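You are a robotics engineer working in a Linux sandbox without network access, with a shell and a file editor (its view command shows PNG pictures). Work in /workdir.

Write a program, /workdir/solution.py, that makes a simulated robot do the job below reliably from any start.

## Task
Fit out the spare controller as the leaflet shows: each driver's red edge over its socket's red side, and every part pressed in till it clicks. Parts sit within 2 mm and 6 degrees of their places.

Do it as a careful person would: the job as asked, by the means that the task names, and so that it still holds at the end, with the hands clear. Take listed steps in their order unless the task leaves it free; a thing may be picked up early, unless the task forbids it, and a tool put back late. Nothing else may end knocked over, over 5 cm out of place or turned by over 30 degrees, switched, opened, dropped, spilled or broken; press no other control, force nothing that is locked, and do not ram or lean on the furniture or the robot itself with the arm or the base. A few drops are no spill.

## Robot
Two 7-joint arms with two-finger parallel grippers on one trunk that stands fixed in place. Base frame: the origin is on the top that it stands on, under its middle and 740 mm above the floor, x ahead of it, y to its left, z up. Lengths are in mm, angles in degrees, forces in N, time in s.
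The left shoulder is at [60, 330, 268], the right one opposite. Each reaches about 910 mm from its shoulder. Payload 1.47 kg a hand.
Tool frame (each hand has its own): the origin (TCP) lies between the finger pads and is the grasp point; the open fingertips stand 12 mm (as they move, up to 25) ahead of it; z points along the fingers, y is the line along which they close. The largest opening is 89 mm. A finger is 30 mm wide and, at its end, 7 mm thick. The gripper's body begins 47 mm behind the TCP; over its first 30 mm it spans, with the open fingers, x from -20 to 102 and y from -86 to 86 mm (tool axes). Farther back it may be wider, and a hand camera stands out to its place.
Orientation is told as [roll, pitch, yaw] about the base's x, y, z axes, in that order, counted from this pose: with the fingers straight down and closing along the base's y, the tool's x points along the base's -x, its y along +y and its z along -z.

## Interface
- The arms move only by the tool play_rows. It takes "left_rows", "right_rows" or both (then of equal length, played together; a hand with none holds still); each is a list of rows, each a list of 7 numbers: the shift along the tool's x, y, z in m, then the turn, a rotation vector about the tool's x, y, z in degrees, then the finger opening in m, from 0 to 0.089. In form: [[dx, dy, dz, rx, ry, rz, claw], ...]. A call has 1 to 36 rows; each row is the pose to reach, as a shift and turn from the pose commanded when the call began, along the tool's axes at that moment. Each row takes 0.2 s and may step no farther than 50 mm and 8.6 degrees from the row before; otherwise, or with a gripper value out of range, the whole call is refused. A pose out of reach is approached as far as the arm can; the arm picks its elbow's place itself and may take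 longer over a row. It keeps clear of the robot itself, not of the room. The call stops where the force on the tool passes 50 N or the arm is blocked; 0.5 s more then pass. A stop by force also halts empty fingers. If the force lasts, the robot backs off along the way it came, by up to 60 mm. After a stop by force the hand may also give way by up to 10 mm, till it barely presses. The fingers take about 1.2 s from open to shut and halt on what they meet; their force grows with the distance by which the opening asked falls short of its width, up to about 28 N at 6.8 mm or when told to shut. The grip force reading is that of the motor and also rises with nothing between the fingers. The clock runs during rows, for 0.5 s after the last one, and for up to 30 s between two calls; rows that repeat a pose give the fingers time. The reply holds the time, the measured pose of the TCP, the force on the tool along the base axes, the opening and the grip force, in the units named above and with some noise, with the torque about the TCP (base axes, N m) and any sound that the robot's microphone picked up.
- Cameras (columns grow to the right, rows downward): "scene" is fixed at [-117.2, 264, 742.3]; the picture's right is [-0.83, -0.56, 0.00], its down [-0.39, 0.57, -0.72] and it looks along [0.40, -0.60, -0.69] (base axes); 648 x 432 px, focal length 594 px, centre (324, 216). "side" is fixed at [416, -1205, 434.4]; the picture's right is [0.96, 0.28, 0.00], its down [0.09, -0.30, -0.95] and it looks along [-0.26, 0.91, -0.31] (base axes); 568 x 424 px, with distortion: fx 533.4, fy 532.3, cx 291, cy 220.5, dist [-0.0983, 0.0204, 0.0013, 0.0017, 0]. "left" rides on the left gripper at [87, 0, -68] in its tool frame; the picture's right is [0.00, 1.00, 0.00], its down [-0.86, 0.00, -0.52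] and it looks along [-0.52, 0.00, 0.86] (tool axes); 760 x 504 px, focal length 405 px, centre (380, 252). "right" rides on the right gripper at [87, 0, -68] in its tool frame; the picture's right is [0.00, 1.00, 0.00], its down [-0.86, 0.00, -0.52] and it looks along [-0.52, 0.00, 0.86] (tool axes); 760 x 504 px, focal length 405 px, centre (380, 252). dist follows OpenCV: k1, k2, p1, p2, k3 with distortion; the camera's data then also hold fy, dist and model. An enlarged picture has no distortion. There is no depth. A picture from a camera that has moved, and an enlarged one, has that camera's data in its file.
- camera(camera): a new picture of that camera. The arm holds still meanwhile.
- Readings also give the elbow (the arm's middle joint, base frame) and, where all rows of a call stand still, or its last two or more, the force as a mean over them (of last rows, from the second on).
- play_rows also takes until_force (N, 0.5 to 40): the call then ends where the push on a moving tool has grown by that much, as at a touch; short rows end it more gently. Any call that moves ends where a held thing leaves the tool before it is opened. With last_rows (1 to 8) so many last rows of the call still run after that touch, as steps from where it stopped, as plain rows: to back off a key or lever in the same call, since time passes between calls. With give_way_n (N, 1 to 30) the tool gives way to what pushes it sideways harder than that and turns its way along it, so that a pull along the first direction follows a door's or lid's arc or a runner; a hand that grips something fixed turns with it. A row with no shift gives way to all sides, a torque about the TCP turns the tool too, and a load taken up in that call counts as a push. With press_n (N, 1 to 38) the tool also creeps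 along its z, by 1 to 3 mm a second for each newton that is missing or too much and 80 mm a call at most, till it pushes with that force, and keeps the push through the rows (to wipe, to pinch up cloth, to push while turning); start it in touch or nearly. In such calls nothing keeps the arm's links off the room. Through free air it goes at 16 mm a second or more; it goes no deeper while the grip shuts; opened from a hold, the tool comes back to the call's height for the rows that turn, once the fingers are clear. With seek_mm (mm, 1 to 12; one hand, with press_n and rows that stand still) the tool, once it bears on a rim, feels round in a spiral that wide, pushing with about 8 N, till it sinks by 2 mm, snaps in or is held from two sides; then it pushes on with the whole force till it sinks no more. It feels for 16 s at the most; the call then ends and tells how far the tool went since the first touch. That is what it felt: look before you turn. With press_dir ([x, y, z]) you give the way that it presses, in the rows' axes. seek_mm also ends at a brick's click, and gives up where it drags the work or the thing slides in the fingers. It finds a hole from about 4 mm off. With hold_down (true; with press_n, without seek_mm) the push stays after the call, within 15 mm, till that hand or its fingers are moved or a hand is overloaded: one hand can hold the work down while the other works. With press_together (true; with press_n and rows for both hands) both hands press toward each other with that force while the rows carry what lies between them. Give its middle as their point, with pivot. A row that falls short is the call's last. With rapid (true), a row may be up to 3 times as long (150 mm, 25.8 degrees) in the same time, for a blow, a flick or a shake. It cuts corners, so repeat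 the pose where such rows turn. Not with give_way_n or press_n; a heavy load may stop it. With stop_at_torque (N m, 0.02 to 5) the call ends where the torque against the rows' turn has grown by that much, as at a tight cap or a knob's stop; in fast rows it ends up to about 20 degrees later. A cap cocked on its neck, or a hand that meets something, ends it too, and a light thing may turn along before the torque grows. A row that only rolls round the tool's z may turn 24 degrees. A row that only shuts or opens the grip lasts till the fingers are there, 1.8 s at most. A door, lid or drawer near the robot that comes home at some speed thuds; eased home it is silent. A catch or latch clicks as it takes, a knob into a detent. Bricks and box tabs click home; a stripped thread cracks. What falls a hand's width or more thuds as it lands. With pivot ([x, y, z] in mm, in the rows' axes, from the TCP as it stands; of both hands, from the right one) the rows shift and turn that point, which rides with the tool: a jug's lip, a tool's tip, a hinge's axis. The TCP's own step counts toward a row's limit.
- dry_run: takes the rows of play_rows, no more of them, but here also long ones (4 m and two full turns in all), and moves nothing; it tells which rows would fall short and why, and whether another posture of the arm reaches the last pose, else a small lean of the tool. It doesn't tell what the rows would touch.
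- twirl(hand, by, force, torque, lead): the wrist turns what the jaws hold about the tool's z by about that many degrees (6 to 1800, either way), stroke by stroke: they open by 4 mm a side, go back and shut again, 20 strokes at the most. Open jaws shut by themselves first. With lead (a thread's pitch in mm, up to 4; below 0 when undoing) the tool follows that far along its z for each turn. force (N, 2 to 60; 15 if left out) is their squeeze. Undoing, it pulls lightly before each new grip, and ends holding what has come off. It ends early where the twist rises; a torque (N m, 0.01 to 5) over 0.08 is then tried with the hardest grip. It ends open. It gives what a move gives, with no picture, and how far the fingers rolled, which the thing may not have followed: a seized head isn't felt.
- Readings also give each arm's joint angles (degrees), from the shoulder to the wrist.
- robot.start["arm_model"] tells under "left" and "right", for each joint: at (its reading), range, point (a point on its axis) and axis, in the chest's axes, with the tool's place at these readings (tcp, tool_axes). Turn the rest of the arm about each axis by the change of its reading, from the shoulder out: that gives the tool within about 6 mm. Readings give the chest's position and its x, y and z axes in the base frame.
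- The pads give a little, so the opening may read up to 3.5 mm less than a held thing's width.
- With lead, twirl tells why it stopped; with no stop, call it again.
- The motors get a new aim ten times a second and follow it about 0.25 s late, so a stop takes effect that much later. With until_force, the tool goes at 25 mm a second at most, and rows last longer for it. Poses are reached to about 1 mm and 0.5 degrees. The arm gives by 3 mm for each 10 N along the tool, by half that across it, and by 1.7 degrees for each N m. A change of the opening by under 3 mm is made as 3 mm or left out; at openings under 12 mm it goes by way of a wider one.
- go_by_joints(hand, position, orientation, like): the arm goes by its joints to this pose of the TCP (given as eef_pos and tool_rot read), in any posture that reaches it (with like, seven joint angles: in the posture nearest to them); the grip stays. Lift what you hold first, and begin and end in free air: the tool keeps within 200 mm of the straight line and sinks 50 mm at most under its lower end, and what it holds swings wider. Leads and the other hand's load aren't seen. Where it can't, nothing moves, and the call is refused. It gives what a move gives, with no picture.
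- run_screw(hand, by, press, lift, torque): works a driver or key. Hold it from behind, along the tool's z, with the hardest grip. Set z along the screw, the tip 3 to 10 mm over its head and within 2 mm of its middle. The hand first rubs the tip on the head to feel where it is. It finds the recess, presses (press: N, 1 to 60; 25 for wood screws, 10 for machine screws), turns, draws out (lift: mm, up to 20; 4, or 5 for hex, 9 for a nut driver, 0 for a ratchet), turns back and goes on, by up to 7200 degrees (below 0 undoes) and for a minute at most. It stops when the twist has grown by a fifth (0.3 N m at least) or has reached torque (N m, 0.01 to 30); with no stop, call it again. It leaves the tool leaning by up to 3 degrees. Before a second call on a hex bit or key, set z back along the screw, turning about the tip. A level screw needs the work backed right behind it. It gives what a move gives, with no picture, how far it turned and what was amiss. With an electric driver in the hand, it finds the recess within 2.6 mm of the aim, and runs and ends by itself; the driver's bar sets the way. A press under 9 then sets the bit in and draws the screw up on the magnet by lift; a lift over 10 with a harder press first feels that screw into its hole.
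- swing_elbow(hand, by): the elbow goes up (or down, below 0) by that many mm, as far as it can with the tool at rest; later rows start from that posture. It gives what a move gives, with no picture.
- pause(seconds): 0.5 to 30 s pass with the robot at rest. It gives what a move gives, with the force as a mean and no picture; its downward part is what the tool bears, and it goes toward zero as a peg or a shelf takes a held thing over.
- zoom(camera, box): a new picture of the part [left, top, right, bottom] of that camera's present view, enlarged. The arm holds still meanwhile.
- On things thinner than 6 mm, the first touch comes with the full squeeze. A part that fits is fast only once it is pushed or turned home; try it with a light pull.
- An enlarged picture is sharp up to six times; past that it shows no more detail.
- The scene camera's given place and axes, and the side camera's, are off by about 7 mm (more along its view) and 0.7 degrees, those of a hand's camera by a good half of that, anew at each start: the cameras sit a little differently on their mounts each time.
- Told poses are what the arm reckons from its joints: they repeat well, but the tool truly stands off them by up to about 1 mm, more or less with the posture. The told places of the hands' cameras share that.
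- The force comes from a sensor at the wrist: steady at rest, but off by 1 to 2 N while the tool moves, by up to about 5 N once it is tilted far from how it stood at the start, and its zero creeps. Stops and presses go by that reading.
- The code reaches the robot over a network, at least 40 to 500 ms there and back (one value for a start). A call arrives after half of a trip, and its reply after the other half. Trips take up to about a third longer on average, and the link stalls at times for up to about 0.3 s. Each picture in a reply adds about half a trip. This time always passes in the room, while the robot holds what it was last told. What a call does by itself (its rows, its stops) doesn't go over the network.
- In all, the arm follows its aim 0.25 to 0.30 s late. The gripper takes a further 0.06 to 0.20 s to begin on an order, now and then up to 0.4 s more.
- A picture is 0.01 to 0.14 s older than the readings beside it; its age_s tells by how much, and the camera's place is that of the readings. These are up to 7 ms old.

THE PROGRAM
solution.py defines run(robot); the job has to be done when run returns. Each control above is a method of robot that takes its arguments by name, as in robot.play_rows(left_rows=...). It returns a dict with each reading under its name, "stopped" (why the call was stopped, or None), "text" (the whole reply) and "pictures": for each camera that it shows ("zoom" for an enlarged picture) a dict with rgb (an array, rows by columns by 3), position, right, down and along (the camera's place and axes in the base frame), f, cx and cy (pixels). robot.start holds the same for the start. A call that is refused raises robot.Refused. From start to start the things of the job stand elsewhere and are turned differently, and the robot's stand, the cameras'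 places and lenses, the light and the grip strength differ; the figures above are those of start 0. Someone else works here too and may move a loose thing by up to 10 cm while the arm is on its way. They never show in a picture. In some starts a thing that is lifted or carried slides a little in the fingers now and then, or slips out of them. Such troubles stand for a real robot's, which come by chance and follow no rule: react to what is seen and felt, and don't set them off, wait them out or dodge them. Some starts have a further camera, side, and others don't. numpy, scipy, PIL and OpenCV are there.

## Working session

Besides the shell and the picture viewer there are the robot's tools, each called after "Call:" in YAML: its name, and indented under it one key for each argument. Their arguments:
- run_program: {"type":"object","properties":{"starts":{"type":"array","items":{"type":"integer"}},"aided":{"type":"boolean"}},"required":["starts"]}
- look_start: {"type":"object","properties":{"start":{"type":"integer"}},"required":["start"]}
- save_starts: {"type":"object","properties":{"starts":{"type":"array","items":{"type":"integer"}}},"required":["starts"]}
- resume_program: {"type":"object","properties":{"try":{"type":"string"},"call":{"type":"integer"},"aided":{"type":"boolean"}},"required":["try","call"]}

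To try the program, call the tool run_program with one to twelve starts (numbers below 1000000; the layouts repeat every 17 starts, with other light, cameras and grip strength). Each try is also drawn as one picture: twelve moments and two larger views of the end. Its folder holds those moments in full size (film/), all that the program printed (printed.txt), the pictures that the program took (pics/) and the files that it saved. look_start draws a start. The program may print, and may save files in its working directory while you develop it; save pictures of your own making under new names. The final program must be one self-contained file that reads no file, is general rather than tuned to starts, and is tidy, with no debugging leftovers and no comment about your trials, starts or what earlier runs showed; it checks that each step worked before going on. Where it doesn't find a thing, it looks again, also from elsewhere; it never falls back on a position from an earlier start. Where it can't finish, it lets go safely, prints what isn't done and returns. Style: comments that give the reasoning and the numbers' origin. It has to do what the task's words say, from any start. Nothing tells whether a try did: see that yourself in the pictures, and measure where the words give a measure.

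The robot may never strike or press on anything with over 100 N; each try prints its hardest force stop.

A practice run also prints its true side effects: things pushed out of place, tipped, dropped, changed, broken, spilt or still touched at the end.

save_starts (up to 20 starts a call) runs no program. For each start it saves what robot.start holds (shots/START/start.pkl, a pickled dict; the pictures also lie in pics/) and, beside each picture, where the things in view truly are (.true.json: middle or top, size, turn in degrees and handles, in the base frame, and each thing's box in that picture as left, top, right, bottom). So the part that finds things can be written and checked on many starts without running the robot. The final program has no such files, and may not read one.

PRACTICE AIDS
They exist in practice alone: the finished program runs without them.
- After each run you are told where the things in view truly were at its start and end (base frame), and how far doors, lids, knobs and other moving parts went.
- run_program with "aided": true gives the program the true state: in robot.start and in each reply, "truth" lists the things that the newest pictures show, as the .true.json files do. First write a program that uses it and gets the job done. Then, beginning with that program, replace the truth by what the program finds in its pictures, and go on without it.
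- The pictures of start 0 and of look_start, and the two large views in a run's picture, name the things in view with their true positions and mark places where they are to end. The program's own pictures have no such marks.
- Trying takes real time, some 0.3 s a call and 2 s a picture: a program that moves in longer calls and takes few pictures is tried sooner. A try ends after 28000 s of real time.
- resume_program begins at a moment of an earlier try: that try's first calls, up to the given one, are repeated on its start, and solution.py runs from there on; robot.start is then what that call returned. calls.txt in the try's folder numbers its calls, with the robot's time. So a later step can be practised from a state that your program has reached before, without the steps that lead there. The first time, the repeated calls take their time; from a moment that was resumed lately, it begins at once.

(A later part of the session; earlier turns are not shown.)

```bash
cd /workdir && cat src/30_fitting.py src/50_parts.py
```

```text
# ---------------------------------------------------------------- pictures and model fitting

class View:
    """A picture of the hand's camera, which stands at `place` (x right, y down, z along the view)."""

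    def __init__(self, picture, place):
        self.rgb = np.ascontiguousarray(picture["rgb"][..., :3])
        self.f = float(picture["f"])
        # Pixel centres lie at whole numbers here, at halves in the camera's data.
        self.centre = np.array([picture["cx"], picture["cy"]], float) - 0.5
        if np.any(picture.get("dist", 0)):
            told, ideal = (np.array([[self.f, 0, self.centre[0]], [0, fy, self.centre[1]], [0, 0, 1]])
                           for fy in (picture.get("fy", self.f), self.f))
            self.rgb = cv2.undistort(self.rgb, told, np.array(picture["dist"], float), None, ideal)
        self.size = np.array(self.rgb.shape[1::-1])
        self.smooth = cv2.GaussianBlur(self.rgb.astype(np.float32), (0, 0), 0.8)
        self.place = place

    @property
    def eye(self):
        return self.place[:3, 3]

    def project(self, points):
        local = (np.asarray(points, float) - self.eye) @ self.place[:3, :3]
        return local[..., :2] / np.maximum(local[..., 2:], 1.0) * self.f + self.centre

    def scale(self, points):
        """Pixels to the mm at these points."""
        return self.f / np.maximum((np.asarray(points, float) - self.eye) @ self.place[:3, 2], 1.0)

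    def rays(self, pixels):
        flat = (np.asarray(pixels, float) - self.centre) / self.f
        rays = np.concatenate([flat, np.ones(flat.shape[:-1] + (1,))], -1) @ self.place[:3, :3].T
        return rays / np.linalg.norm(rays, axis=-1, keepdims=True)

    def on_level(self, pixels, z):
        rays = self.rays(pixels)
        return self.eye + rays * (z - self.eye[2]) / np.minimum(rays[..., 2:], -1e-3)

    def inside(self, pixels, margin=0):
        return np.all((pixels >= margin) & (pixels <= self.size - 1 - margin), axis=-1)

    def colours(self, pixels):
        flat = pixels.reshape(len(pixels), -1, 2).astype(np.float32)
        found = cv2.remap(self.smooth, flat, None, cv2.INTER_LINEAR, borderMode=cv2.BORDER_REPLICATE)
        return found.reshape(pixels.shape[:-1] + (3,))


class Edges:
    """The edge samples of a shape that a view should show, with the colour step expected at each.

    `around` lists (shape, pose) of things that may hide it or lie behind it."""

    def __init__(self, view, shape, place, around=()):
        points = apply(place, shape.points)
        pixels = view.project(points)
        along = view.project(points + shape.tangents @ place[:3, :3].T * 0.1) - pixels
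        length = np.linalg.norm(along, axis=1)
        scale = view.scale(points)
        index = np.flatnonzero(view.inside(pixels, 4) & (length > 0.03 * scale))
        normals = along[index, ::-1] * [-1, 1] / length[index, None]
        distance = np.linalg.norm(points[index] - view.eye, axis=1)
        sides = [self._beside(view, pixels[index] + normals * s * 0.04 * scale[index, None], shape, place, around)
                 for s in (-1, 1)]
        (far_a, colour_a), (far_b, colour_b) = sides
        step = np.where((np.isfinite(far_a) & np.isfinite(far_b))[:, None], colour_b - colour_a, np.nan)
        strength = np.linalg.norm(step, axis=1)
        keep = (np.abs(np.minimum(far_a, far_b) - distance) < 0.35) & ~(strength < 15)
        self.index, self.normals = index[keep], normals[keep]
        self.points = shape.seen_from(apply(inverse(place), view.eye), self.index)
        self.pixels, self.scale = view.project(apply(place, self.points)), scale[self.index]
        self.reach = shape.half[self.index] * length[self.index] * 10
        # A step between two faces of one paint has no sure sign, nor has one to an unknown ground.
        hue_a, hue_b = (c / np.linalg.norm(c, axis=1, keepdims=True) for c in (colour_a, colour_b))
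        ratio = np.abs(np.log(colour_a.sum(1) / colour_b.sum(1)))
        sure = np.isfinite(strength) & ((np.linalg.norm(hue_a - hue_b, axis=1) > 0.2) | (ratio > 0.7))
        self.sure = sure[keep]
        self.step = np.where(sure[:, None], step / np.maximum(strength, 1)[:, None], 0)[keep]

    @staticmethod
    def _beside(view, pixels, shape, place, around):
        rays = view.rays(pixels)
        far, colour = np.full(len(rays), np.inf), np.ones((len(rays), 3))
        for other, at in [(shape, place), *around]:
            distance, first, normal = other.cast(at, view.eye, rays)
            shade = SIDE_SHADE + (1 - SIDE_SHADE) * np.abs(normal[:, 2:])
            nearer = distance < far
            far[nearer], colour[nearer] = distance[nearer], (other.colours[first] * shade)[nearer]
        return far, colour

    def response(self, change, level):
        """How much like the expected edge a colour change is, from 0 to 1.

        It counts relative to the brightness, so that edges between dark faces count too."""
        extra = (slice(None),) + (None,) * (change.ndim - 2)
        signed = np.maximum((change * self.step[extra]).sum(-1), 0)
        size = np.where(self.sure[extra], signed, np.linalg.norm(change, axis=-1)) / (level + 40)
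        return size / (size + 0.15)

    def match(self, view, within):
        """The nearest good edge along each normal within so many mm: offsets in pixels, and weights."""
        span = np.maximum(within * self.scale, 1.5)
        half = int(np.ceil(span.max())) + 2
        offsets = np.arange(-half - 1, half + 2.0)
        along = self.normals[:, ::-1] * [1, -1] * self.reach[:, None]
        line = self.pixels[:, None] + offsets[:, None] * self.normals[:, None]
        profile = np.mean([view.colours(line + along[:, None] * s) for s in (-0.7, -0.35, 0, 0.35, 0.7)], axis=0)
        change = profile[:, 2:] - profile[:, :-2]
        response = self.response(change, profile[:, 1:-1].mean(-1))
        slope = np.linalg.norm(change, axis=-1)
        offsets = offsets[2:-2]
        peak = (slope[:, 1:-1] >= slope[:, 2:]) & (slope[:, 1:-1] > slope[:, :-2])
        worth = response[:, 1:-1] * peak * np.exp(-(offsets / span[:, None]) ** 2) * (np.abs(offsets) <= span[:, None])
        best = worth.argmax(1)
        each = np.arange(len(best))
        before, top, after = (slope[each, best + k] for k in range(3))
        fraction = 0.5 * (before - after) / np.minimum(before - 2 * top + after, -1e-6)
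        weight = np.where(worth[each, best] > 0.1, response[each, best + 1], 0)
        return offsets[best] + np.clip(fraction, -0.5, 0.5), weight


def misfit(view, edges, points, offsets):
    """Distances in mm from the projected samples to the edges found."""
    moved = ((view.project(points) - edges.pixels) * edges.normals).sum(1)
    return (moved - offsets) / edges.scale


def support(views, shape, place, around=()):
    """Share of the expected edges that the views show where they should be."""
    total = count = 0
    for view in views:
        edges = Edges(view, shape, place, around)
        if len(edges.index):
            offsets, weight = edges.match(view, 0.4)
            slack = np.maximum(0.25 * edges.scale, 1.0)
            total += (np.minimum(weight / 0.5, 1) * np.exp(-(offsets / slack) ** 2)).sum()
            count += len(weight)
    return total / max(count, 20)


def refine(views, shape, place, spread, axes=np.eye(3), around=(), steps=(1.0, 0.6, 0.4, 0.3), expected=None):
    """Fit a pose to the edges in the views.

    `spread` is how far it may lie from `expected` (the first guess if left out), as three shifts
    and three turns along `axes`; `steps` are the shrinking search widths in mm."""
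    expected = place if expected is None else expected
    frame = pose(apply(expected, shape.middle), axes)
    local = inverse(frame) @ expected
    spread = np.asarray(spread, float)
    offset = inverse(frame) @ place @ inverse(local)
    six = np.r_[offset[:3, 3], turn_of(offset)]
    for within in steps:
        place = frame @ nudge(six) @ local
        found = []
        for view in views:
            edges = Edges(view, shape, place, around)
            if len(edges.index):
                found.append((view, edges, *edges.match(view, within)))
        if not found:
            break
        weight = np.concatenate([item[3] for item in found])

        def errors(six):
            at = frame @ nudge(six) @ local
            return np.concatenate([misfit(view, edges, apply(at, edges.points), offsets)
                                   for view, edges, offsets, _ in found])

        for _ in range(4):
            error = errors(six)
            slopes = np.array([(errors(six + d) - error) / 0.01 for d in np.eye(6) * 0.01]).T
            # Samples along one edge err together, so each counts as good to 0.3 mm only.
            trust = weight / (1 + (error / (0.25 * within)) ** 2) / 0.3 ** 2
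            six = six - np.linalg.solve(slopes.T @ (slopes * trust[:, None]) + np.diag(spread ** -2),
                                        slopes.T @ (trust * error) + six / spread ** 2)
    return frame @ nudge(six) @ local


def sweep(view, shape, guesses, radius, grain, directions, around=(), keep=5):
    """Slide each guessed pose by up to `radius` mm along two directions, in steps of `grain`; the best results."""
    scale = view.scale(apply(guesses[0], shape.middle))
    shrink = min(1.0, 1 / (grain * scale))
    small = cv2.resize(view.rgb, None, fx=shrink, fy=shrink, interpolation=cv2.INTER_AREA).astype(np.float32)
    small = cv2.GaussianBlur(small, (0, 0), 0.9)
    across, down = (cv2.Sobel(small, -1, *d, ksize=1) for d in ((1, 0), (0, 1)))
    half = int(np.ceil(radius * scale * shrink))
    stack = np.pad(np.dstack([across, down, small.mean(-1)]), ((half + 2,) * 2, (half + 2,) * 2, (0, 0)))
    windows = np.lib.stride_tricks.sliding_window_view(stack, (2 * half + 1,) * 2, axis=(0, 1))
    results = []
    for guess in guesses:
        edges = Edges(view, shape, guess, around)
        if len(edges.index) < 15:
            continue
        columns, rows = np.clip(np.round((edges.pixels + 0.5) * shrink - 0.5), 0, np.array(small.shape[1::-1]) - 1).astype(int).T + 2
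        patch = np.moveaxis(windows[rows, columns], 1, -1)
        normals = edges.normals.astype(np.float32)[:, None, None]
        change = patch[..., :3] * normals[..., :1] + patch[..., 3:6] * normals[..., 1:]
        score = edges.response(change, patch[..., 6]).mean(0).astype(np.float32)
        middle = apply(guess, shape.middle)
        slopes = (view.project(middle + directions) - view.project(middle)).T
        for row, column in np.argwhere((score == cv2.dilate(score, np.ones((5, 5)))) & (score > 0.9 * score.max())):
            amounts = np.linalg.lstsq(slopes, (np.array([column, row]) - half) / shrink, rcond=None)[0]
            results.append((score[row, column], shifted(guess, amounts @ directions)))
    results.sort(key=lambda result: -result[0])
    return [place for _, place in results[:keep]]


def locate(view, shape, guesses, radius, spread, axes=np.eye(3), around=()):
    """The best fit within `radius` mm of the guesses, along the first two of `axes`: pose and support."""
    best = guesses[0], 0.0
    grain = max(0.3, radius / 14)
    for start in sweep(view, shape, guesses, radius, grain, axes.T[:2], around):
        place = refine([view], shape, start, spread, axes, around, steps=np.geomspace(2.5 * grain, 0.3, 6))
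        best = max(best, (place, support([view], shape, place, around)), key=lambda result: result[1])
    return best


# ---------------------------------------------------------------- the parts and the leaflet

class Kind:
    """A kind of part, and how to handle it. Heights count from its origin.

    width  what the fingers close on, along its y
    bite   the fingertips' height in the grip; `back` shifts the grip along x, to let the camera see past the part
    aside  a shift along y that puts its legs on the rim of their holes
    level  its origin's height where it is laid out
    depth  how far a picture may overrule a known height: plain blocks look up to 2 mm nearer or farther than they are"""

    def __init__(self, name, boxes, paint, width, bite, aside, level, depth, back=0.0, period=180):
        self.name, self.shape, self.paint = name, Shape(boxes), paint
        self.width, self.bite, self.back, self.aside = width, bite, back, aside
        self.level, self.depth, self.period = level, depth, period
        # Blades stand in the slots of a stand, out of sight.
        self.loose = Shape([b for b in boxes if b[0][2] >= 0]) if depth < 1 else self.shape
        self.shades = (paint, "glare") if paint == "black" else (paint,)  # black may mirror the light
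        self.stands = "fuse" not in name  # on its own legs
        self.legs, self.top = -self.shape.low[:, 2].min(), self.shape.high[:, 2].max()

    def grip(self, lean=0.0):
        """The tool's pose in the part's frame; a leaning finger's low corner has to clear the part's own rim."""
        tips = pose([self.back, 0, self.bite + 11 * abs(np.sin(np.radians(lean)))], turn(y=lean))
        return tips @ upright(0, 0, fingertips(self.width))


def driver(paint):
    return Kind(paint + " driver", driver_boxes(paint), paint, 9.9, 6.0, 3.2, 10.0, 3.0, period=360)


def fuse(paint):
    return Kind(paint + " fuse", fuse_boxes(paint), paint, 19.2, 3.5, 3.3, 12.7, 0.3)


BOARD, TRAY, PEDESTAL = Shape(board_boxes()), Shape(tray_boxes()), Shape(pedestal_boxes())
BLUE_DRIVER, GOLD_DRIVER = driver("blue"), driver("gold")
RELAY = Kind("relay", relay_boxes(), "black", 22.0, 11.0, 2.5, 12.7, 0.3, back=-6.0)
BRIDGE = Kind("fan bridge", bridge_boxes(), "orange", 40.0, 27.0, 3.5, 7.0, 3.0)

# The leaflet's steps in their order: what goes where, in the board's frame.
LEAFLET = (
    (BLUE_DRIVER, "socket X", (0, 2 * SOCKET_PITCH, 0.2)),
    (BLUE_DRIVER, "socket Y", (0, SOCKET_PITCH, 0.2)),
    (BLUE_DRIVER, "socket Z", (0, 0, 0.2)),
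    (GOLD_DRIVER, "socket E1", (0, -SOCKET_PITCH, 0.2)),
    (GOLD_DRIVER, "socket E2", (0, -2 * SOCKET_PITCH, 0.2)),
    (fuse("red"), "the 10 A holder", (-56, 62, 0.5)),
    (fuse("blue"), "the 15 A holder", (-56, 24, 0.5)),
    (fuse("yellow"), "the 20 A holder", (-56, -14, 0.5)),
    (RELAY, "its socket", (-56, -54, 0.85)),
    (BRIDGE, "its posts", (0, 0, 1.0)),
)


class Part:
    def __init__(self, kind, where, seat):
        self.kind, self.shape = kind, kind.shape
        self.name, self.seat = f"{kind.name} in {where}", pose(seat)
        self.place = None  # its pose while it lies loose, if known
        self.astray = None  # once it has left its laid-out place: a point near which to look for it
        self.stand = None  # where it stood in the fuse stand
        self.misses = []  # points at which a close look did not find it
        self.failures = 0  # how often the usual grip has failed where it lies
        self.firm = False  # whether it has clicked or been pressed in its holes
        self.home = False

    def missed_at(self, point, within):
        return any(np.linalg.norm(point[:2] - miss[:2]) < within for miss in self.misses)
```

```bash
cd /workdir && cat src/40_hand.py
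```

```text
# ---------------------------------------------------------------- the hand

class Trouble(Exception):
    """A step did not work; the message says what was seen or felt."""


class OutOfReach(Trouble):
    """No posture of the arm reaches a pose."""


def upright(x, y, z, yaw=180.0):
    """A tool pose with the fingers down. At a yaw of 180 the camera is on the side away from the robot's column."""
    return tool_pose([x, y, z], [0, 0, yaw])


COLUMN = np.array([60.0, -330.0, 0.0])  # the right arm's foot
HUB = upright(260, -330, 330)  # free air in front of the right shoulder, higher than the leaflet
CLEAR_LEVEL = 56.0  # 10 mm above the tallest thing in the way, the fitted relay; carried low, a part can't fall far
# Joint angles at the hub. With the wrist flipped the hand comes 100 mm nearer to the robot's column than without;
# the first flip serves best to the left of the column, its mirror image to the right.
FLIPPED_LEFT, FLIPPED_RIGHT = [66, -37, -35, 126, 159, -86, -142], [-66, -37, 35, 126, -159, -86, 142]
PLAIN = [0, -56, 0, 142, 0, 94, 0]
HAND_CORNERS = (102, 25, -47), (113, 25, -81), (20, 86, -47), (-20, 86, -47)  # camera and links, in the tool frame
UNFOLDED = tool_pose([492, -330, 554], [0, 55, 180]), [0, -40, 0, 125, 0, 40, 0]  # leads to each of the three


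def fingertips(opening):
    """How far the tips stand ahead of the TCP: 55 mm links swing them from 12 (open) to 25 mm."""
    return np.sqrt(55.0 ** 2 - (opening / 2 - 9.0) ** 2) - 30.0


def finger_shape(opening):
    """Pad, plate and rib of each finger, in the tool frame."""
    layers = (29.5, 0, 2.3, (-38.1, -1)), (30.5, 2.3, 7.2, (-39.1, -1.6)), (18, 7.2, 13.4, (-75, -12))
    return Shape([box("finger", width, outer - inner, fingertips(opening) + np.array(heights),
                      (0, side * (opening + inner + outer) / 2))
                  for side in (-1, 1) for width, inner, outer, heights in layers])


def hand_points(opening):
    """Points that fill the room the hand takes, the gap between the fingers included, in the tool frame."""
    tips, half = fingertips(opening), opening / 2
    blocks = (((-15.3, 15.3), half + 7.2, (tips - 12, tips), 2.5),  # fingertips
              ((-15.3, 15.3), half + 13.4, (tips - 39, tips - 12), 5),  # fingers with their ribs
              ((-20, 20), half + 41.5, (-77, tips - 39), 9),  # links
              ((20, 113), 25, (-95, -47), 9),  # camera
              ((-42, 42), 60, (-260, -77), 14))  # motor and wrist
    grids = [np.meshgrid(*[np.linspace(a, b, int((b - a) / step) + 2) for a, b in (x, (-y, y), z)])
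             for x, y, z, step in blocks]
    return np.concatenate([np.reshape(grid, (3, -1)).T for grid in grids])


def over_leaflet(place, load=np.empty((0, 3))):
    """The height of the TCP at which the hand and its load clear the leaflet by 10 mm.

    The leaflet stands behind the work, its foot at x = 414 at the nearest, and rises by 265 mm over 193."""
    corners = apply(place, np.r_[load, [[x, s * y, z] for x, y, z in HAND_CORNERS for s in (-1, 1)]])
    return place[2, 3] + ((corners[:, 0] - 414) * 265 / 193 - corners[:, 2]).max() + 10


def between(a, b, share):
    return pose(a[:3, 3] + share * (b[:3, 3] - a[:3, 3]), a[:3, :3] @ turn(*share * turn_of(inverse(a) @ b)))


def raised(place, level):
    return shifted(place, [0, 0, max(level - place[2, 3], 0)])


class Hand:
    """The right hand and its camera.

    Each arrival scatters by about 0.25 mm and 0.25 degrees round the commanded pose. So moves start from
    the commanded pose (`aim`); chasing the measured one (`pose`) would add one scatter to the next."""

    def __init__(self, robot):
        self.robot = robot
        self.clicks = 0
        self.release()
        self.read(robot.start)
        self.aim, self.opening = self.pose, min(self.width, 89.0)
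        told = robot.start["pictures"]["right"]
        axes = Rotation.from_matrix(np.array([told["right"], told["down"], told["along"]]).T).as_matrix()
        self.lens = View(told, pose(told["position"], axes))
        self.lens_on_tool = inverse(self.pose) @ self.lens.place

    def read(self, reply):
        self.pose = tool_pose(reply["right_eef_pos"], reply["right_tool_rot"])
        self.width, self.roll = reply["right_width"], reply["right_joint angles"][-1]
        self.force = np.array(reply["right_contact_force"])
        self.clicks += any(word in str(reply.get("heard")) for word in ("snap", "click"))
        return reply

    # Moving

    def rows(self, places):
        rows, last = [], np.zeros(3)
        for offset in inverse(self.aim) @ np.array(places):
            by = turn_of(offset)  # past half a circle it has to count on, not start again from the other side
            last = min(by, by * (1 - 360 / max(np.linalg.norm(by), 1)), key=lambda by: np.linalg.norm(by - last))
            rows.append([*map(float, offset[:3, 3] / 1000), *map(float, last), self.opening / 1000])
        return rows

    def play(self, places, **options):
        reply = self.read(self.robot.play_rows(right_rows=self.rows(places), **options))
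        if "out of reach" in reply["text"]:
            reply["stopped"], self.aim = "out of reach", self.pose
        elif "now the measured one" in str(reply["stopped"]):
            self.aim = self.pose
        elif reply["stopped"]:
            # The commanded pose stays on the rows' line, as far along as the tool got.
            line = [between(a, b, s) for a, b in zip([self.aim, *places], places) for s in np.linspace(0, 1, 11)]
            self.aim = min(line, key=lambda place: sum(gap(place, self.pose)))
        else:
            self.aim = places[-1]
        return reply

    def move(self, *targets, stride=40.0, **options):
        """Along straight lines through the targets, `stride` mm a row. Tells whether it got there unstopped."""
        places = []
        for a, b in zip([self.aim, *targets], targets):
            distance, angle = gap(a, b)
            count = int(max(distance / stride, angle / 7.5)) + 1
            places += [between(a, b, step / count) for step in range(1, count + 1)]
        for first in range(0, len(places), 22):  # 22 rows turn by less than half a circle
            stopped = self.play(places[first:first + 22], **options)["stopped"]
            if stopped:
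                break
        distance, angle = gap(self.aim, self.pose)
        self.aim = shifted(self.aim, (self.pose - self.aim)[:3, 3] * (1 if distance > 2.5 else 0.25))
        if angle > 0.6:
            self.aim = pose(self.aim[:3, 3], self.pose[:3, :3])
        self.check_hold()
        return not stopped

    def check_hold(self):
        if self.holding and self.width < self.holding - 4:
            self.release()
            raise Trouble("it slipped out of the fingers")

    def release(self):
        """Note that the fingers are empty. `holding` is the width of what they hold, `load` its corners."""
        self.holding, self.load = 0.0, np.empty((0, 3))

    def safe_level(self, place):
        """The height of the TCP at which fingers and load, turned as in this pose, pass over everything."""
        hang = np.r_[30, -self.load @ place[2, :3]].max()
        return max(CLEAR_LEVEL + hang, over_leaflet(place, self.load))

    def push(self, way, step, limit, zero):
        """Press on along `way` till the force is `limit` N above `zero`, or something clicks.

        The arm gives 3 mm for each 10 N, so steps set the force more finely than a stop that comes 0.25 s late.
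        Under load it also strays sideways; each step yields to most of that side force (1.5 mm for 10 N)."""
        clicks = self.clicks
        for _ in range(int((0.3 * limit + 8) / step)):
            load = self.force - zero
            if -load @ way >= limit or self.clicks > clicks:
                break
            self.play([shifted(self.aim, way * step + 0.1 * (load - way * (load @ way)))] * 2)

    def rock(self, radius):
        """Circle once under load: that works legs down a hole's mouth, where friction would hold them."""
        self.play([shifted(self.aim, radius * turn(z=angle)[:, 0]) for angle in range(0, 420, 60)] + [self.aim] * 2)

    def jaws(self, opening):
        self.opening = float(opening)
        self.release()
        self.play([self.aim])

    def reaches(self, *places):
        try:
            return "every row is in reach" in self.robot.dry_run(right_rows=self.rows(places))["text"]
        except self.robot.Refused:
            return False

    def swing(self, place, joints):
        try:
            self.read(self.robot.go_by_joints(hand="right", position=place[:3, 3].tolist(),
                                              orientation=tool_rpy(place).tolist(), like=joints))
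        except self.robot.Refused:
            return False
        self.aim = self.pose
        self.check_hold()
        return True

    def take_posture(self, joints):
        self.retire()
        if not self.swing(HUB, joints) and self.swing(*UNFOLDED):
            self.swing(HUB, joints)

    def unwound(self, places):
        """The places, with one put in where the last joint, good for 175 degrees each way, has to turn the long way."""
        way, roll = [], self.roll
        for a, b in zip([self.aim, *places], places):
            by = turn_of(inverse(a) @ b)[2]
            if abs(by) > 30 and abs(roll + by) > 165:
                halfway = between(a, b, 0.5) @ pose(rotation=turn(z=180))
                way.append(raised(halfway, self.safe_level(halfway)))
                by -= 360 * np.sign(by)
            way.append(b)
            roll += by
        return way

    def route(self, goal, *later):
        """Poses that lead up and across to above `goal`, if they, the goal and the later poses are in reach."""
        level = max(self.safe_level(self.aim), self.safe_level(goal), min(self.aim[2, 3], goal[2, 3]))
        short = [raised(self.aim, level), raised(goal, level), goal, *later]
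        if self.reaches(*short):
            return short[:2]
        long = self.unwound(short)
        return self.unwound(short[:2]) if len(long) > len(short) and self.reaches(*long) else None

    def travel(self, *choices):
        """Go up, across and down to the first pose of a choice, all of whose poses are in reach. Tells which.

        Where none is, the arm tries again from the hub, in one posture after another."""
        flips = [FLIPPED_LEFT, FLIPPED_RIGHT][::1 if choices[0][0][1, 3] > HUB[1, 3] else -1]
        for posture in (None, *flips, PLAIN):
            if posture:
                self.take_posture(posture)
            for index, (goal, *later) in enumerate(choices):
                route, clear = self.route(goal, *later), raised(goal, over_leaflet(goal, self.load))
                if route:
                    arrived = self.move(*route, clear, stride=20.0 if self.holding else 40.0)
                    if arrived and clear[2, 3] > goal[2, 3]:
                        # The leaflet may be in the way. One stop may be the sensor's error in motion; two are a touch.
                        arrived = any(self.move(goal, stride=4, until_force=4) for _ in range(2))
                    if not arrived:
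                        raise Trouble("the arm was stopped on its way")
                    return index
        raise OutOfReach("it is out of reach")

    def retire(self):
        self.move(raised(self.aim, self.safe_level(self.aim) + 20), pose(HUB[:3, 3], self.aim[:3, :3]))

    # Looking

    def fingers(self):
        return finger_shape(self.width - (1.1 if self.holding else 0)), self.pose  # squeezed pads sink 0.55 mm each

    def look(self):
        picture = self.robot.camera(camera="right")["pictures"]["right"]
        return View(picture, self.pose @ self.lens_on_tool)

    def zoom(self, points, margin):
        """An enlarged picture that holds these points and so many mm around them."""
        self.lens.place = self.pose @ self.lens_on_tool
        pixels, room = self.lens.project(points), margin * self.lens.scale(points)[:, None]
        low, high = (pixels - room).min(0), (pixels + room).max(0)
        half = self.lens.size / 2 * np.clip(((high - low) / self.lens.size).max(), 1 / 6, 1)
        middle = np.clip((low + high) / 2, half, self.lens.size - half)
        reply = self.robot.zoom(camera="right", box=[float(v) for v in (*(middle - half), *(middle + half))])
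        return View(reply["pictures"]["zoom"], self.lens.place)

    def look_round(self, spot, large):
        """Three enlarged pictures of a spot: from nearly above, and from either side."""
        azimuth = np.degrees(np.arctan2(*(spot - COLUMN)[1::-1]))
        frame = pose([*spot[:2], 0], turn(z=np.clip(azimuth, -70, 70)))
        self.jaws(80)
        views = []
        # The camera stands 87 mm ahead of the TCP and looks back.
        for x, y, z in (((25, 0, 210), (35, 100, 210), (35, -100, 210)) if large else
                        ((-65, 0, 110), (-25, 85, 110), (-25, -85, 110))):
            places = [frame @ upright(x + farther, y, z) for farther in range(0, 126, 25)]
            self.travel(*[[raised(place, over_leaflet(place))] for place in places])
            views.append(self.zoom(np.array([spot]), 110 if large else 30))
        return views

    def calibrate(self):
        """The camera sits about 4 mm and 0.4 degrees off its told place. The open fingers in its picture show how."""
        view = self.look()
        shape, place = self.fingers()
        guesses = [shifted(place, view.place[:3, 2] * depth) for depth in range(-14, 15)]
        seen, score = locate(view, shape, guesses, 10, [4, 4, 4, 0.2, 0.2, 0.2], view.place[:3, :3])
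        if score > 0.4:
            self.lens_on_tool = inverse(seen) @ view.place
        return score > 0.4

    def level(self, flat):
        """Take out the camera's tilt, given the seen pose of something that lies level. Tells its true pose."""
        tilt = np.cross(flat[:3, 2], [0, 0, 1])
        about_tool = pose(self.pose[:3, 3], turn(*np.degrees(tilt))) @ pose(-self.pose[:3, 3])
        self.lens_on_tool = inverse(self.pose) @ about_tool @ self.pose @ self.lens_on_tool
        return about_tool @ flat
```

```bash
cd /workdir && cat src/60_search.py src/62_fallen.py src/64_grips.py
```

```text
# ---------------------------------------------------------------- finding things

WORK_AREA = (20, -760), (540, -10)  # the table within the right arm's reach, as corners in x and y
# The first lookout shows nearly all of it; the others show its ends, and things from another side.
LOOKOUTS = [upright(*place) for place in ((385, -380, 265), (350, -540, 220), (350, -210, 220), (440, -380, 290))]
# Hue (degrees), saturation and greatest brightness of each paint, with the table balanced to a white of 1.
COLOURS = {"blue": ((200, 245), (0.45, 1), 9), "gold": ((31, 46), (0.6, 1), 9), "yellow": ((44, 62), (0.55, 1), 9),
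           "orange": ((17, 31), (0.62, 1), 9), "red": ((-12, 12), (0.5, 1), 9), "green": ((115, 175), (0.25, 1), 0.75),
           "black": ((-180, 180), (0, 0.18), 0.38), "glare": ((-180, 180), (0, 0.18), 0.58)}
ALIKE = {"black": ("finger", "hole", "grey"), "glare": ("black", "finger", "hole", "grey"), "yellow": ("gold", "brass"),
         "gold": ("orange", "yellow", "brass"), "orange": ("gold", "brass")}


def on_table(view, level):
    """Where each pixel's ray meets a level, and whether that is in the work area."""
    rows, columns = np.indices(view.rgb.shape[:2])
    points = view.on_level(np.dstack([columns, rows]), level)
    return points, np.all((points[..., :2] > WORK_AREA[0]) & (points[..., :2] < WORK_AREA[1]), axis=-1)


def table_colour(view):
    colours = view.smooth[on_table(view, 0)[1]]
    return np.median(colours[colours.sum(1) > 0.6 * np.median(colours.sum(1))], axis=0)


def explained(view, known, paints):
    """Where the known things show one of these paints, give or take a mm."""
    mask = np.zeros(view.rgb.shape[:2], np.uint8)
    boxes = [(corners, paint) for shape, place in known for corners, paint in zip(apply(place, shape.box_corners), shape.paints)]
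    for corners, paint in sorted(boxes, key=lambda box: box[0][:, 2].max()):  # higher ones hide lower ones
        outline = cv2.convexHull(np.clip(view.project(corners), -9999, 9999).astype(np.int32))
        cv2.fillConvexPoly(mask, outline, int(paint in paints))
        if paint in paints:
            cv2.polylines(mask, [outline], True, 1, int(min(3 + 2 * view.scale(corners).min(), 30)))
    return mask


def patches(view, white, paint, level, least, known=()):
    """Patches of a paint of at least so many mm2, largest first, each as the corners of its outline on a level.

    `white` is the table's colour; what the `known` things show of that paint is left out."""
    points, mask = on_table(view, level)
    across = np.median(view.scale(points))
    colours = (cv2.GaussianBlur(view.smooth, (0, 0), 0.3 + 0.15 * across) / white).astype(np.float32)
    hue, saturation, value = cv2.split(cv2.cvtColor(colours, cv2.COLOR_RGB2HSV))
    hues, (palest, fullest), brightest = COLOURS[paint]
    mask &= np.abs(wrap(hue - np.mean(hues))) <= np.ptp(hues) / 2
    mask = (mask & (saturation >= palest) & (saturation <= fullest) & (value < brightest)).astype(np.uint8)
    mask &= ~explained(view, known, [paint, *ALIKE.get(paint, ())])
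    if paint in RELAY.shades:  # gaps and shadows are as dark, but narrow
        mask = cv2.morphologyEx(mask, cv2.MORPH_OPEN, np.ones((int(max(3, 2.5 * across)),) * 2))
    gaps = np.ones((int(max(4, 2.2 * across)),) * 2)  # as wide as those between a heat sink's fins
    count, labels = cv2.connectedComponents(cv2.morphologyEx(mask, cv2.MORPH_CLOSE, gaps))
    areas = np.bincount(labels.ravel(), view.scale(points).ravel() ** -2.0, count)
    order = sorted(np.flatnonzero(areas[1:] > least) + 1, key=lambda label: -areas[label])
    return [cv2.convexHull(points[labels == label][:, :2].astype(np.float32))[:, 0] for label in order]


def rectangle(outline, size):
    """The rectangle round an outline that is most like `size` (x, y), even with a corner hidden: middle, yaw, misfit."""
    fits = []
    for yaw in range(-90, 90):
        axes = turn(z=yaw)[:2, :2]
        low, high = (outline @ axes).min(0), (outline @ axes).max(0)
        fits.append((axes @ (low + high) / 2, yaw, np.abs(high - low - size).sum()))
    return min(fits, key=lambda fit: fit[2])


def covers(shape, place, points, margin):
    """Whether any of the points lies within so many mm of a thing's outline on the table."""
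    local = apply(inverse(place), points)[..., :2]
    return np.any(np.all((local > shape.corners[0, :2] - margin) & (local < shape.corners[-1, :2] + margin), axis=-1))


def board_guesses(view, white):
    """The circuit board is the largest green patch; its middle is 28 mm behind the sockets.

    Shade and the bridge eat into the patch, so its heading comes from the sockets' edges, not from its outline."""
    coarse = Shape([b for b in board_boxes() if b[2] != "hole"], spacing=3.0)
    for outline in patches(view, white, "green", BOARD_LEVEL - 8.5, 2000)[:1]:
        middle = cv2.minAreaRect(outline)[0]
        guesses = [pose([*middle, BOARD_LEVEL], turn(z=yaw)) @ pose([28, 0, 0]) for yaw in range(0, 360, 3)]
        for rough in sweep(view, coarse, guesses, 40, 1.8, np.eye(3)[:2], keep=4):
            yield [rough @ pose(rotation=turn(z=off)) for off in (-3, -1.5, 0, 1.5, 3)]


def part_guesses(view, white, kind):
    """For each patch that could be such a part, the poses in which it might stand there."""
    if kind is BRIDGE:
        # The fan may split its orange top in two.
        for pair in itertools.combinations_with_replacement(patches(view, white, "orange", kind.level + 24.8, 600), 2):
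            middle, yaw, misfit = rectangle(np.vstack(pair), (42, 184))
            if misfit < 35:
                yield [pose([*middle, kind.level], turn(z=yaw + off)) for off in (-3, -1.5, 0, 1.5, 3)]
        return
    rise = 0.6 * kind.top
    for shade in kind.shades:
        for outline in patches(view, white, shade, kind.level + rise, 150 if kind is RELAY else 25):
            middle, sides, _ = cv2.minAreaRect(outline)
            if max(sides) < (70 if kind is RELAY else 45) and min(sides) > (10 if kind is RELAY else 2):
                yield [pose([*middle, kind.level], turn(z=yaw)) for yaw in np.arange(-90, kind.period - 90, 10)]


def red_way_round(views, kind, place):
    """A driver's edges are alike either way round; of the two poses, the one whose red edge lies where red is seen."""
    shape = kind.shape
    strips = shape.box_corners[shape.paints == "red"]
    shares = np.random.default_rng(0).uniform(0.15, 0.85, (60, 1, 3))

    def redness(place):
        points, total = apply(place, (strips[:, 0] + shares * (strips[:, -1] - strips[:, 0])).reshape(-1, 3)), 0.0
        for view in views:
            pixels = view.project(points)
            red, green, blue = view.colours(pixels).T + 1
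            showing = shape.paints[shape.cast(place, view.eye, view.rays(pixels))[1]] == "red"
            total += showing @ ((red - 1.6 * np.maximum(green, blue)) / (red + green + blue))  # red 0.45, grey -0.2
        return total

    return max(place, place @ pose(rotation=turn(z=180)), key=redness) if kind.period == 360 else place


def find_held(view, shape, expected, fingers, radius):
    """Pose and support of a part between flat pads, where it can only slide along x and z and turn about y.

    A heat sink fits nearly as well one fin further on, so each half mm is tried, and the nearer of equals wins."""
    axes, fits = fingers[1][:3, :3], []
    for depths in ([0], [1.2, -1.2, 2.4, -2.4, 4, 6]):  # the others only if it isn't found at the expected depth
        for x, z in itertools.product(np.arange(-radius, radius + 0.1, 0.5), depths):
            place = refine([view], shape, shifted(expected, axes @ [x, 0, z]), [1.5, 0.05, 1.5, 0.1, 0.5, 0.1], axes,
                           [fingers], (0.6, 0.4, 0.3))
            fits.append((place, support([view], shape, place, [fingers])))
        best = max(fits, key=lambda fit: fit[1] - 0.01 * gap(fit[0], expected)[0])
        if best[1] > 0.55:
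            break
    return best


# ---------------------------------------------------------------- a fallen part, lying any way up

QUARTER_TURNS = Rotation.create_group("O").as_matrix()  # the 24 ways to lay a box square
FAN = np.array([turn(z=angle)[:2, 0] for angle in range(0, 360, 15)])


def stray_spots(view, white, kind, known):
    """The middles of the patches of a part's paint and size that the known things don't explain."""
    least = {BRIDGE: 300, RELAY: 120}.get(kind, 20)
    outlines = [outline for shade in kind.shades for outline in patches(view, white, shade, 12, least, known)]
    outlines = [outline for outline in outlines if outline[:, 0].mean() < 450]  # beyond are the leaflet's pictures
    if kind is BRIDGE:
        outlines += [np.vstack(pair) for pair in itertools.combinations(outlines, 2)]  # the fan may split it
    size = np.ptp(kind.shape.corners, axis=0).max()
    return [np.array([*middle, 12]) for middle, sides, _ in map(cv2.minAreaRect, outlines)
            if size - 110 < max(sides) < size + 45]


def crossing(views, outlines, level):
    """The point nearest to the rays through the middles of the outlines that the views show on a level."""
    middles = [(outline @ FAN.T).max(0) @ FAN * 2 / len(FAN) for outline in outlines]
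    rays = [np.r_[middle, level] - view.eye for view, middle in zip(views, middles)]
    across = [np.eye(3) - np.outer(ray, ray) / (ray @ ray) for ray in rays]
    return np.linalg.solve(sum(across), sum(a @ view.eye for a, view in zip(across, views)))


def fit_outlines(views, outlines, level, corners):
    """Poses in which some corners cast the outlines that the views show on a level, best first.

    Outlines are compared by how far they reach in each of 24 directions; a few misfits hardly count."""
    reaches = [(outline @ FAN.T).max(0) for outline in outlines]
    own_middle, middle = (corners.min(0) + corners.max(0)) / 2, crossing(views, outlines, level)

    def errors(rotations, at):
        points = (corners - own_middle) @ np.swapaxes(rotations, -1, -2) + at
        cast = [view.eye + (points - view.eye) * (level - view.eye[2]) / (points[..., 2:] - view.eye[2]) for view in views]
        return np.concatenate([(c[..., :2] @ FAN.T).max(-2) - reach for c, reach in zip(cast, reaches)], axis=-1)

    tries = Rotation.random(3000, random_state=0).as_matrix()
    fits = []
    for start in tries[np.argsort(np.abs(errors(tries, middle)).sum(1))[:24]]:
        fit = least_squares(lambda six: errors(turn(*six[3:]) @ start, middle + six[:3]), np.zeros(6), loss="cauchy",
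                            f_scale=0.7, x_scale=[1, 1, 1, 5, 5, 5], max_nfev=30)
        fits.append((fit.cost, pose(middle + fit.x[:3], turn(*fit.x[3:]) @ start) @ pose(-own_middle)))
    return [place for _, place in sorted(fits, key=lambda fit: fit[0])]


def fit_flat(views, kind, middle):
    """Poses near a point in which a part lies with a side up: one view gives its place across, the next its depth."""
    shape, (radius, step) = kind.shape, (28, 3) if kind is BRIDGE else (11, 10)
    sides = [side for side in QUARTER_TURNS if (kind.period == 360 or side[:, 0].sum() > 0)
             and not (kind is BRIDGE and abs(side[2, 1]) > 0.5)]
    guesses = [pose(middle, turn(z=yaw) @ side) @ pose(-shape.middle) for side in sides for yaw in range(0, 90, step)]
    ray = middle - views[0].eye
    ways = np.array([way / np.linalg.norm(way) for way in (ray, np.cross(ray, middle - views[1].eye))])
    return [place for guess in sweep(views[0], shape, guesses, radius, radius / 14, np.eye(3)[:2], keep=16)
            for place in sweep(views[1], shape, [guess], radius / 2, radius / 14, ways, keep=1)]


def seen_well(views, shape, place, around):
    """Mean support, each view allowed its own small error in the camera's place."""
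    return np.mean([support([view], shape, refine([view], shape, place, [0.5] * 3 + [0.3] * 3, around=around,
                                                  steps=(0.8, 0.4)), around) for view in views])


def brass_seen(views, white, shape, place):
    """From -1 to 1: whether the views show brass where a part so placed would show its brass legs."""
    legs = shape.box_corners[shape.paints == "brass"]
    if len(legs) == 0:
        return 0.0
    points = apply(place, (legs + legs.mean(1, keepdims=True)).reshape(-1, 3) / 2)
    votes = []
    for view in views:
        pixels = view.project(points)
        first = shape.cast(place, view.eye, view.rays(pixels))[1]
        red, green, blue = (view.colours(pixels) / white).T
        votes.append((shape.paints[first] == "brass") * np.where((blue < 0.6 * red) & (green > 0.5 * red), 1, -1))
    return np.mean(votes)


def find_lying(views, white, kind, spot, known):
    """Pose and support of a part near `spot`: its colour gives the rough pose, its edges the fine one."""
    shape, size = kind.shape, np.ptp(kind.shape.corners, axis=0).max()
    corners = shape.box_corners[shape.paints == kind.paint].reshape(-1, 3)
    guesses = []
    for shade, pieces in itertools.product(kind.shades, (1, 2) if kind is BRIDGE else (1,)):  # the fan may split it
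        found = [[outline for outline in patches(view, white, shade, spot[2], 12, known)
                  if np.linalg.norm(outline - spot[:2], axis=1).min() < 0.6 * size + 8] for view in views]
        seeing = [(view, np.vstack(some[:pieces])) for view, some in zip(views, found) if some]
        if len(seeing) < 2:
            continue
        seeing = *zip(*seeing), spot[2]
        for guess in fit_flat(views, kind, crossing(*seeing)) + fit_outlines(*seeing, corners):
            if all(gap(guess, other)[1] > 12 or gap(guess, other)[0] > 4 for other in guesses):
                guesses.append(guess)
    spread = np.array([3, 3, 3, 12, 12, 12])

    def beyond_edges(place):
        """Legs have few edges, but they alone tell a block's ends apart; and nothing reaches into the table."""
        return 0.2 * brass_seen(views, white, shape, place) - (apply(place, shape.box_corners)[..., 2].min() < -3)

    # Outlines leave open which side is which, so the best fit is tried in every square turn; if poor, also shaken.
    middle, chance = pose((corners.min(0) + corners.max(0)) / 2), np.random.default_rng(0)
    fits = [(-np.inf, None, 0.0)]
    for shake in (0, 0.5, 0.8, 0.8, None) if guesses else ():
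        places = [refine(views, shape, guess, spread, steps=(2.5, 1.8, 1.3, 0.9)) for guess in guesses]
        for place in sorted(places, key=lambda place: -support(views, shape, place) - beyond_edges(place))[:4]:
            place = refine(views, shape, place, spread, around=known, steps=(1.2, 0.8, 0.6, 0.5))
            score = seen_well(views, shape, place, known)
            fits.append((score + beyond_edges(place), place, score))
        _, best, score = max(fits, key=lambda fit: fit[0])
        if shake is None or (shake and not 0.25 < score < 0.65):
            break
        guesses = [best @ middle @ nudge(chance.normal(0, spread) * shake) @ pose(rotation=quarter) @ inverse(middle)
                   for quarter in QUARTER_TURNS]
    _, best, score = max(fits, key=lambda fit: fit[0])
    return (red_way_round(views, kind, best), score) if score else (None, 0.0)


# ---------------------------------------------------------------- grips for a fallen part
# A fallen part is fetched from above and laid near the table's right end, its head toward that end. From there
# the hand comes in nearly level, with its camera up, takes the head and turns it to the top.

WORKPLACE = turn(z=-10)  # x is the line along which the fingers close there, y the way they point
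SIDE_LEAN = 70.0  # the wrist, 42 mm in radius, still clears the table
MOST_TURN = 95.0  # after a greater turn the camera would come down to the table
SIDEWAYS = [-50, -20, 0, 110, 0, 90, 0]  # joint angles from which the wrist can lean that far


class Relief:
    """The heights of the known things on a 1 mm grid, each grown by 1 mm."""

    ORIGIN = np.array([-200, -1100])

    def __init__(self, things):
        heights = np.zeros((1000, 1400), np.float32)
        boxes = [corners for shape, place in things for corners in apply(place, shape.box_corners)]
        for corners in sorted(boxes, key=lambda corners: corners[:, 2].max()):
            outline = cv2.convexHull(np.round(corners[:, :2] - self.ORIGIN)[:, ::-1].astype(np.int32))
            cv2.fillConvexPoly(heights, outline, float(corners[:, 2].max()))
        self.heights = cv2.dilate(heights, np.ones((3, 3)))
        self.distances = cv2.distanceTransform((heights <= 0).astype(np.uint8), cv2.DIST_L2, 5)

    def cells(self, points):
        return tuple(np.clip(np.round(points[:, :2] - self.ORIGIN), 0, np.array(self.heights.shape) - 1).astype(int).T)

    def room(self, points):
        """How far the points can sink before one of them meets a thing; the table doesn't count."""
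        heights = self.heights[self.cells(points)]
        return (points[:, 2] - heights)[heights > 0].min(initial=np.inf)

    def apart(self, points):
        """How far the points are from the nearest thing, seen from above."""
        return self.distances[self.cells(points)].min()


def pinched(points, tool):
    """Those of the points that lie between the pads, in the tool frame."""
    local = apply(inverse(tool), points)
    return local[(np.abs(local[:, 0]) < 14.5) & (local[:, 2] < 24)]


def squared(shape, held):
    """A part's pose in the tool frame once flat pads have turned its nearest axis into their closing line."""
    axis = held[:3, np.abs(held[1, :3]).argmax()]
    middle = apply(held, shape.middle)
    return pose(middle, turn(*np.degrees(np.cross(axis, [0, np.sign(axis[1]), 0])))) @ pose(-middle) @ held


def grip_from_above(shape, place, relief, axes, along, play):
    """The deepest grip with the tool's axes so, `along` mm off the middle and `play` mm free beside each pad.

    Tells the tool's pose, the opening, and how far the pads reach over the part's sides."""
    points = apply(place, shape.points)
    tips = pose(apply(place, shape.middle) + along * np.cross(axes[:, 1], [0, 0, -1]), axes)
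    local = apply(inverse(tips), points)
    across = local[np.abs(local[:, 0]) < 18, 1]
    if len(across) == 0 or np.ptp(across) > 65:
        return None, 0.0, 0.0
    opening = np.ptp(across) + 2 * play
    tool = tips @ pose([0, (across.min() + across.max()) / 2, -fingertips(opening)])
    hand = apply(tool, hand_points(opening))
    # No lower than the part itself: what it lies on need not be known.
    tool = shifted(tool, [0, 0, 0.8 - min(relief.room(hand), hand[:, 2].min() - points[:, 2].min(), 10)])
    inside = pinched(points, tool)
    if len(inside) < 8:
        return None, 0.0, 0.0
    sides = inside[inside[:, 1] > inside[:, 1].max() - 1.5], inside[inside[:, 1] < inside[:, 1].min() + 1.5]
    return tool, opening, min(fingertips(opening) - side[:, 2].min() for side in sides)


def grips_from_above(shape, place, relief):
    """Tool poses and openings that pinch a part however it lies, best first: one for each closing axis and lean."""
    grips = []
    for axis, end, lean in itertools.product(range(3), (0, 180), (0, -15, 15, -30, 30)):
        if abs(place[2, axis]) > 0.75:
            continue
        yaw = np.degrees(np.arctan2(-place[0, axis], place[1, axis])) + end
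        tries = []
        for skew, along, play in itertools.product((0, -15, 15, -35, 35), (0, -6, 6, -11, 11), (6, 2.5)):
            axes = turn(z=yaw + skew) @ TOOL_DOWN @ turn(y=lean)
            tool, opening, bite = grip_from_above(shape, place, relief, axes, along, play)
            if bite > 2:
                # Each flaw costs about as much as the bite that makes up for it; legs make a poor hold.
                flaws = (abs(skew) / 10 + abs(along) / 8 + abs(lean) / 20 + (play < 6) + 2.5 * (axis == 2)
                         + 3 * (over_leaflet(tool) > tool[2, 3]))
                tries.append((min(bite, 5) - flaws, tool, opening))
        grips += sorted(tries, key=lambda grip: -grip[0])[:1]
    return [grip[1:] for grip in sorted(grips, key=lambda grip: -grip[0])]


def grip_from_side(kind, place):
    """Tool pose and width for a grip from the table's end, on a part that lies at the workplace."""
    upside_down = place[2, 2] < -0.7
    closing = place[:3, 1 if upside_down or abs(place[2, 1]) < abs(place[2, 0]) else 0]
    frame = pose([*apply(place, kind.shape.middle)[:2], 0], turn(z=wrap(np.degrees(np.arctan2(*closing[1::-1])), 180)))
    own = kind.shape.points
    points = apply(inverse(frame) @ place, own)
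    if kind is BRIDGE and upside_down:  # only a leg can be taken along the bridge's length
        leg = (own[:, 2] < 20) & (points[:, 0] < -50)
        own, points = own[leg], points[leg]
    middle = (points.min(0) + points.max(0)) / 2
    # The fingers' low corner goes just over the table, or as high as centres the pads on a tall part.
    height = max(points[:, 2].min() + 0.8, middle[2] - 14)
    if upside_down:
        depth = middle[1] + 4
    else:  # the tips' edge stops where the usual grip would, short of the rim and the legs
        rim = points[(own[:, 2] <= kind.bite) & (points[:, 2] < height + 30)]
        depth = (rim[:, 1] - (rim[:, 2] - height) / np.tan(np.radians(SIDE_LEAN))).min()
    corner = frame @ upright(middle[0], depth, height, 270) @ pose(rotation=turn(y=SIDE_LEAN))
    tool = corner @ pose([15, 0, -fingertips(20)])
    width = np.ptp(pinched(apply(frame, points), tool)[:, 1])
    return corner @ pose([15, 0, -fingertips(width)]), width


def resting(shape, rotation):
    """The pose of a shape, turned so, that touches the table with its middle over the origin."""
    place = pose(rotation=rotation) @ pose(-shape.middle)
    return shifted(place, [0, 0, -apply(place, shape.box_corners)[..., 2].min()])


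def square_rests(kind, place, board):
    """Rotations in which a part may be laid down with the same side up, facing as its next step needs; nearest first."""
    up = place[2, :3]
    axis = np.abs(up).argmax()
    if axis == 2 and up[2] > 0:
        rests = [turn(z=yaw_of(board) + end) for end in range(0, 360, kind.period)]
    else:
        rests = [WORKPLACE @ quarter for quarter in QUARTER_TURNS if quarter[2, axis] * up[axis] > 0.3
                 and (abs(quarter[0, 1]) if axis == 2 else -quarter[1, 2]) > 0.5]
    return sorted(rests, key=lambda rest: gap(pose(rotation=rest), place)[1])
```

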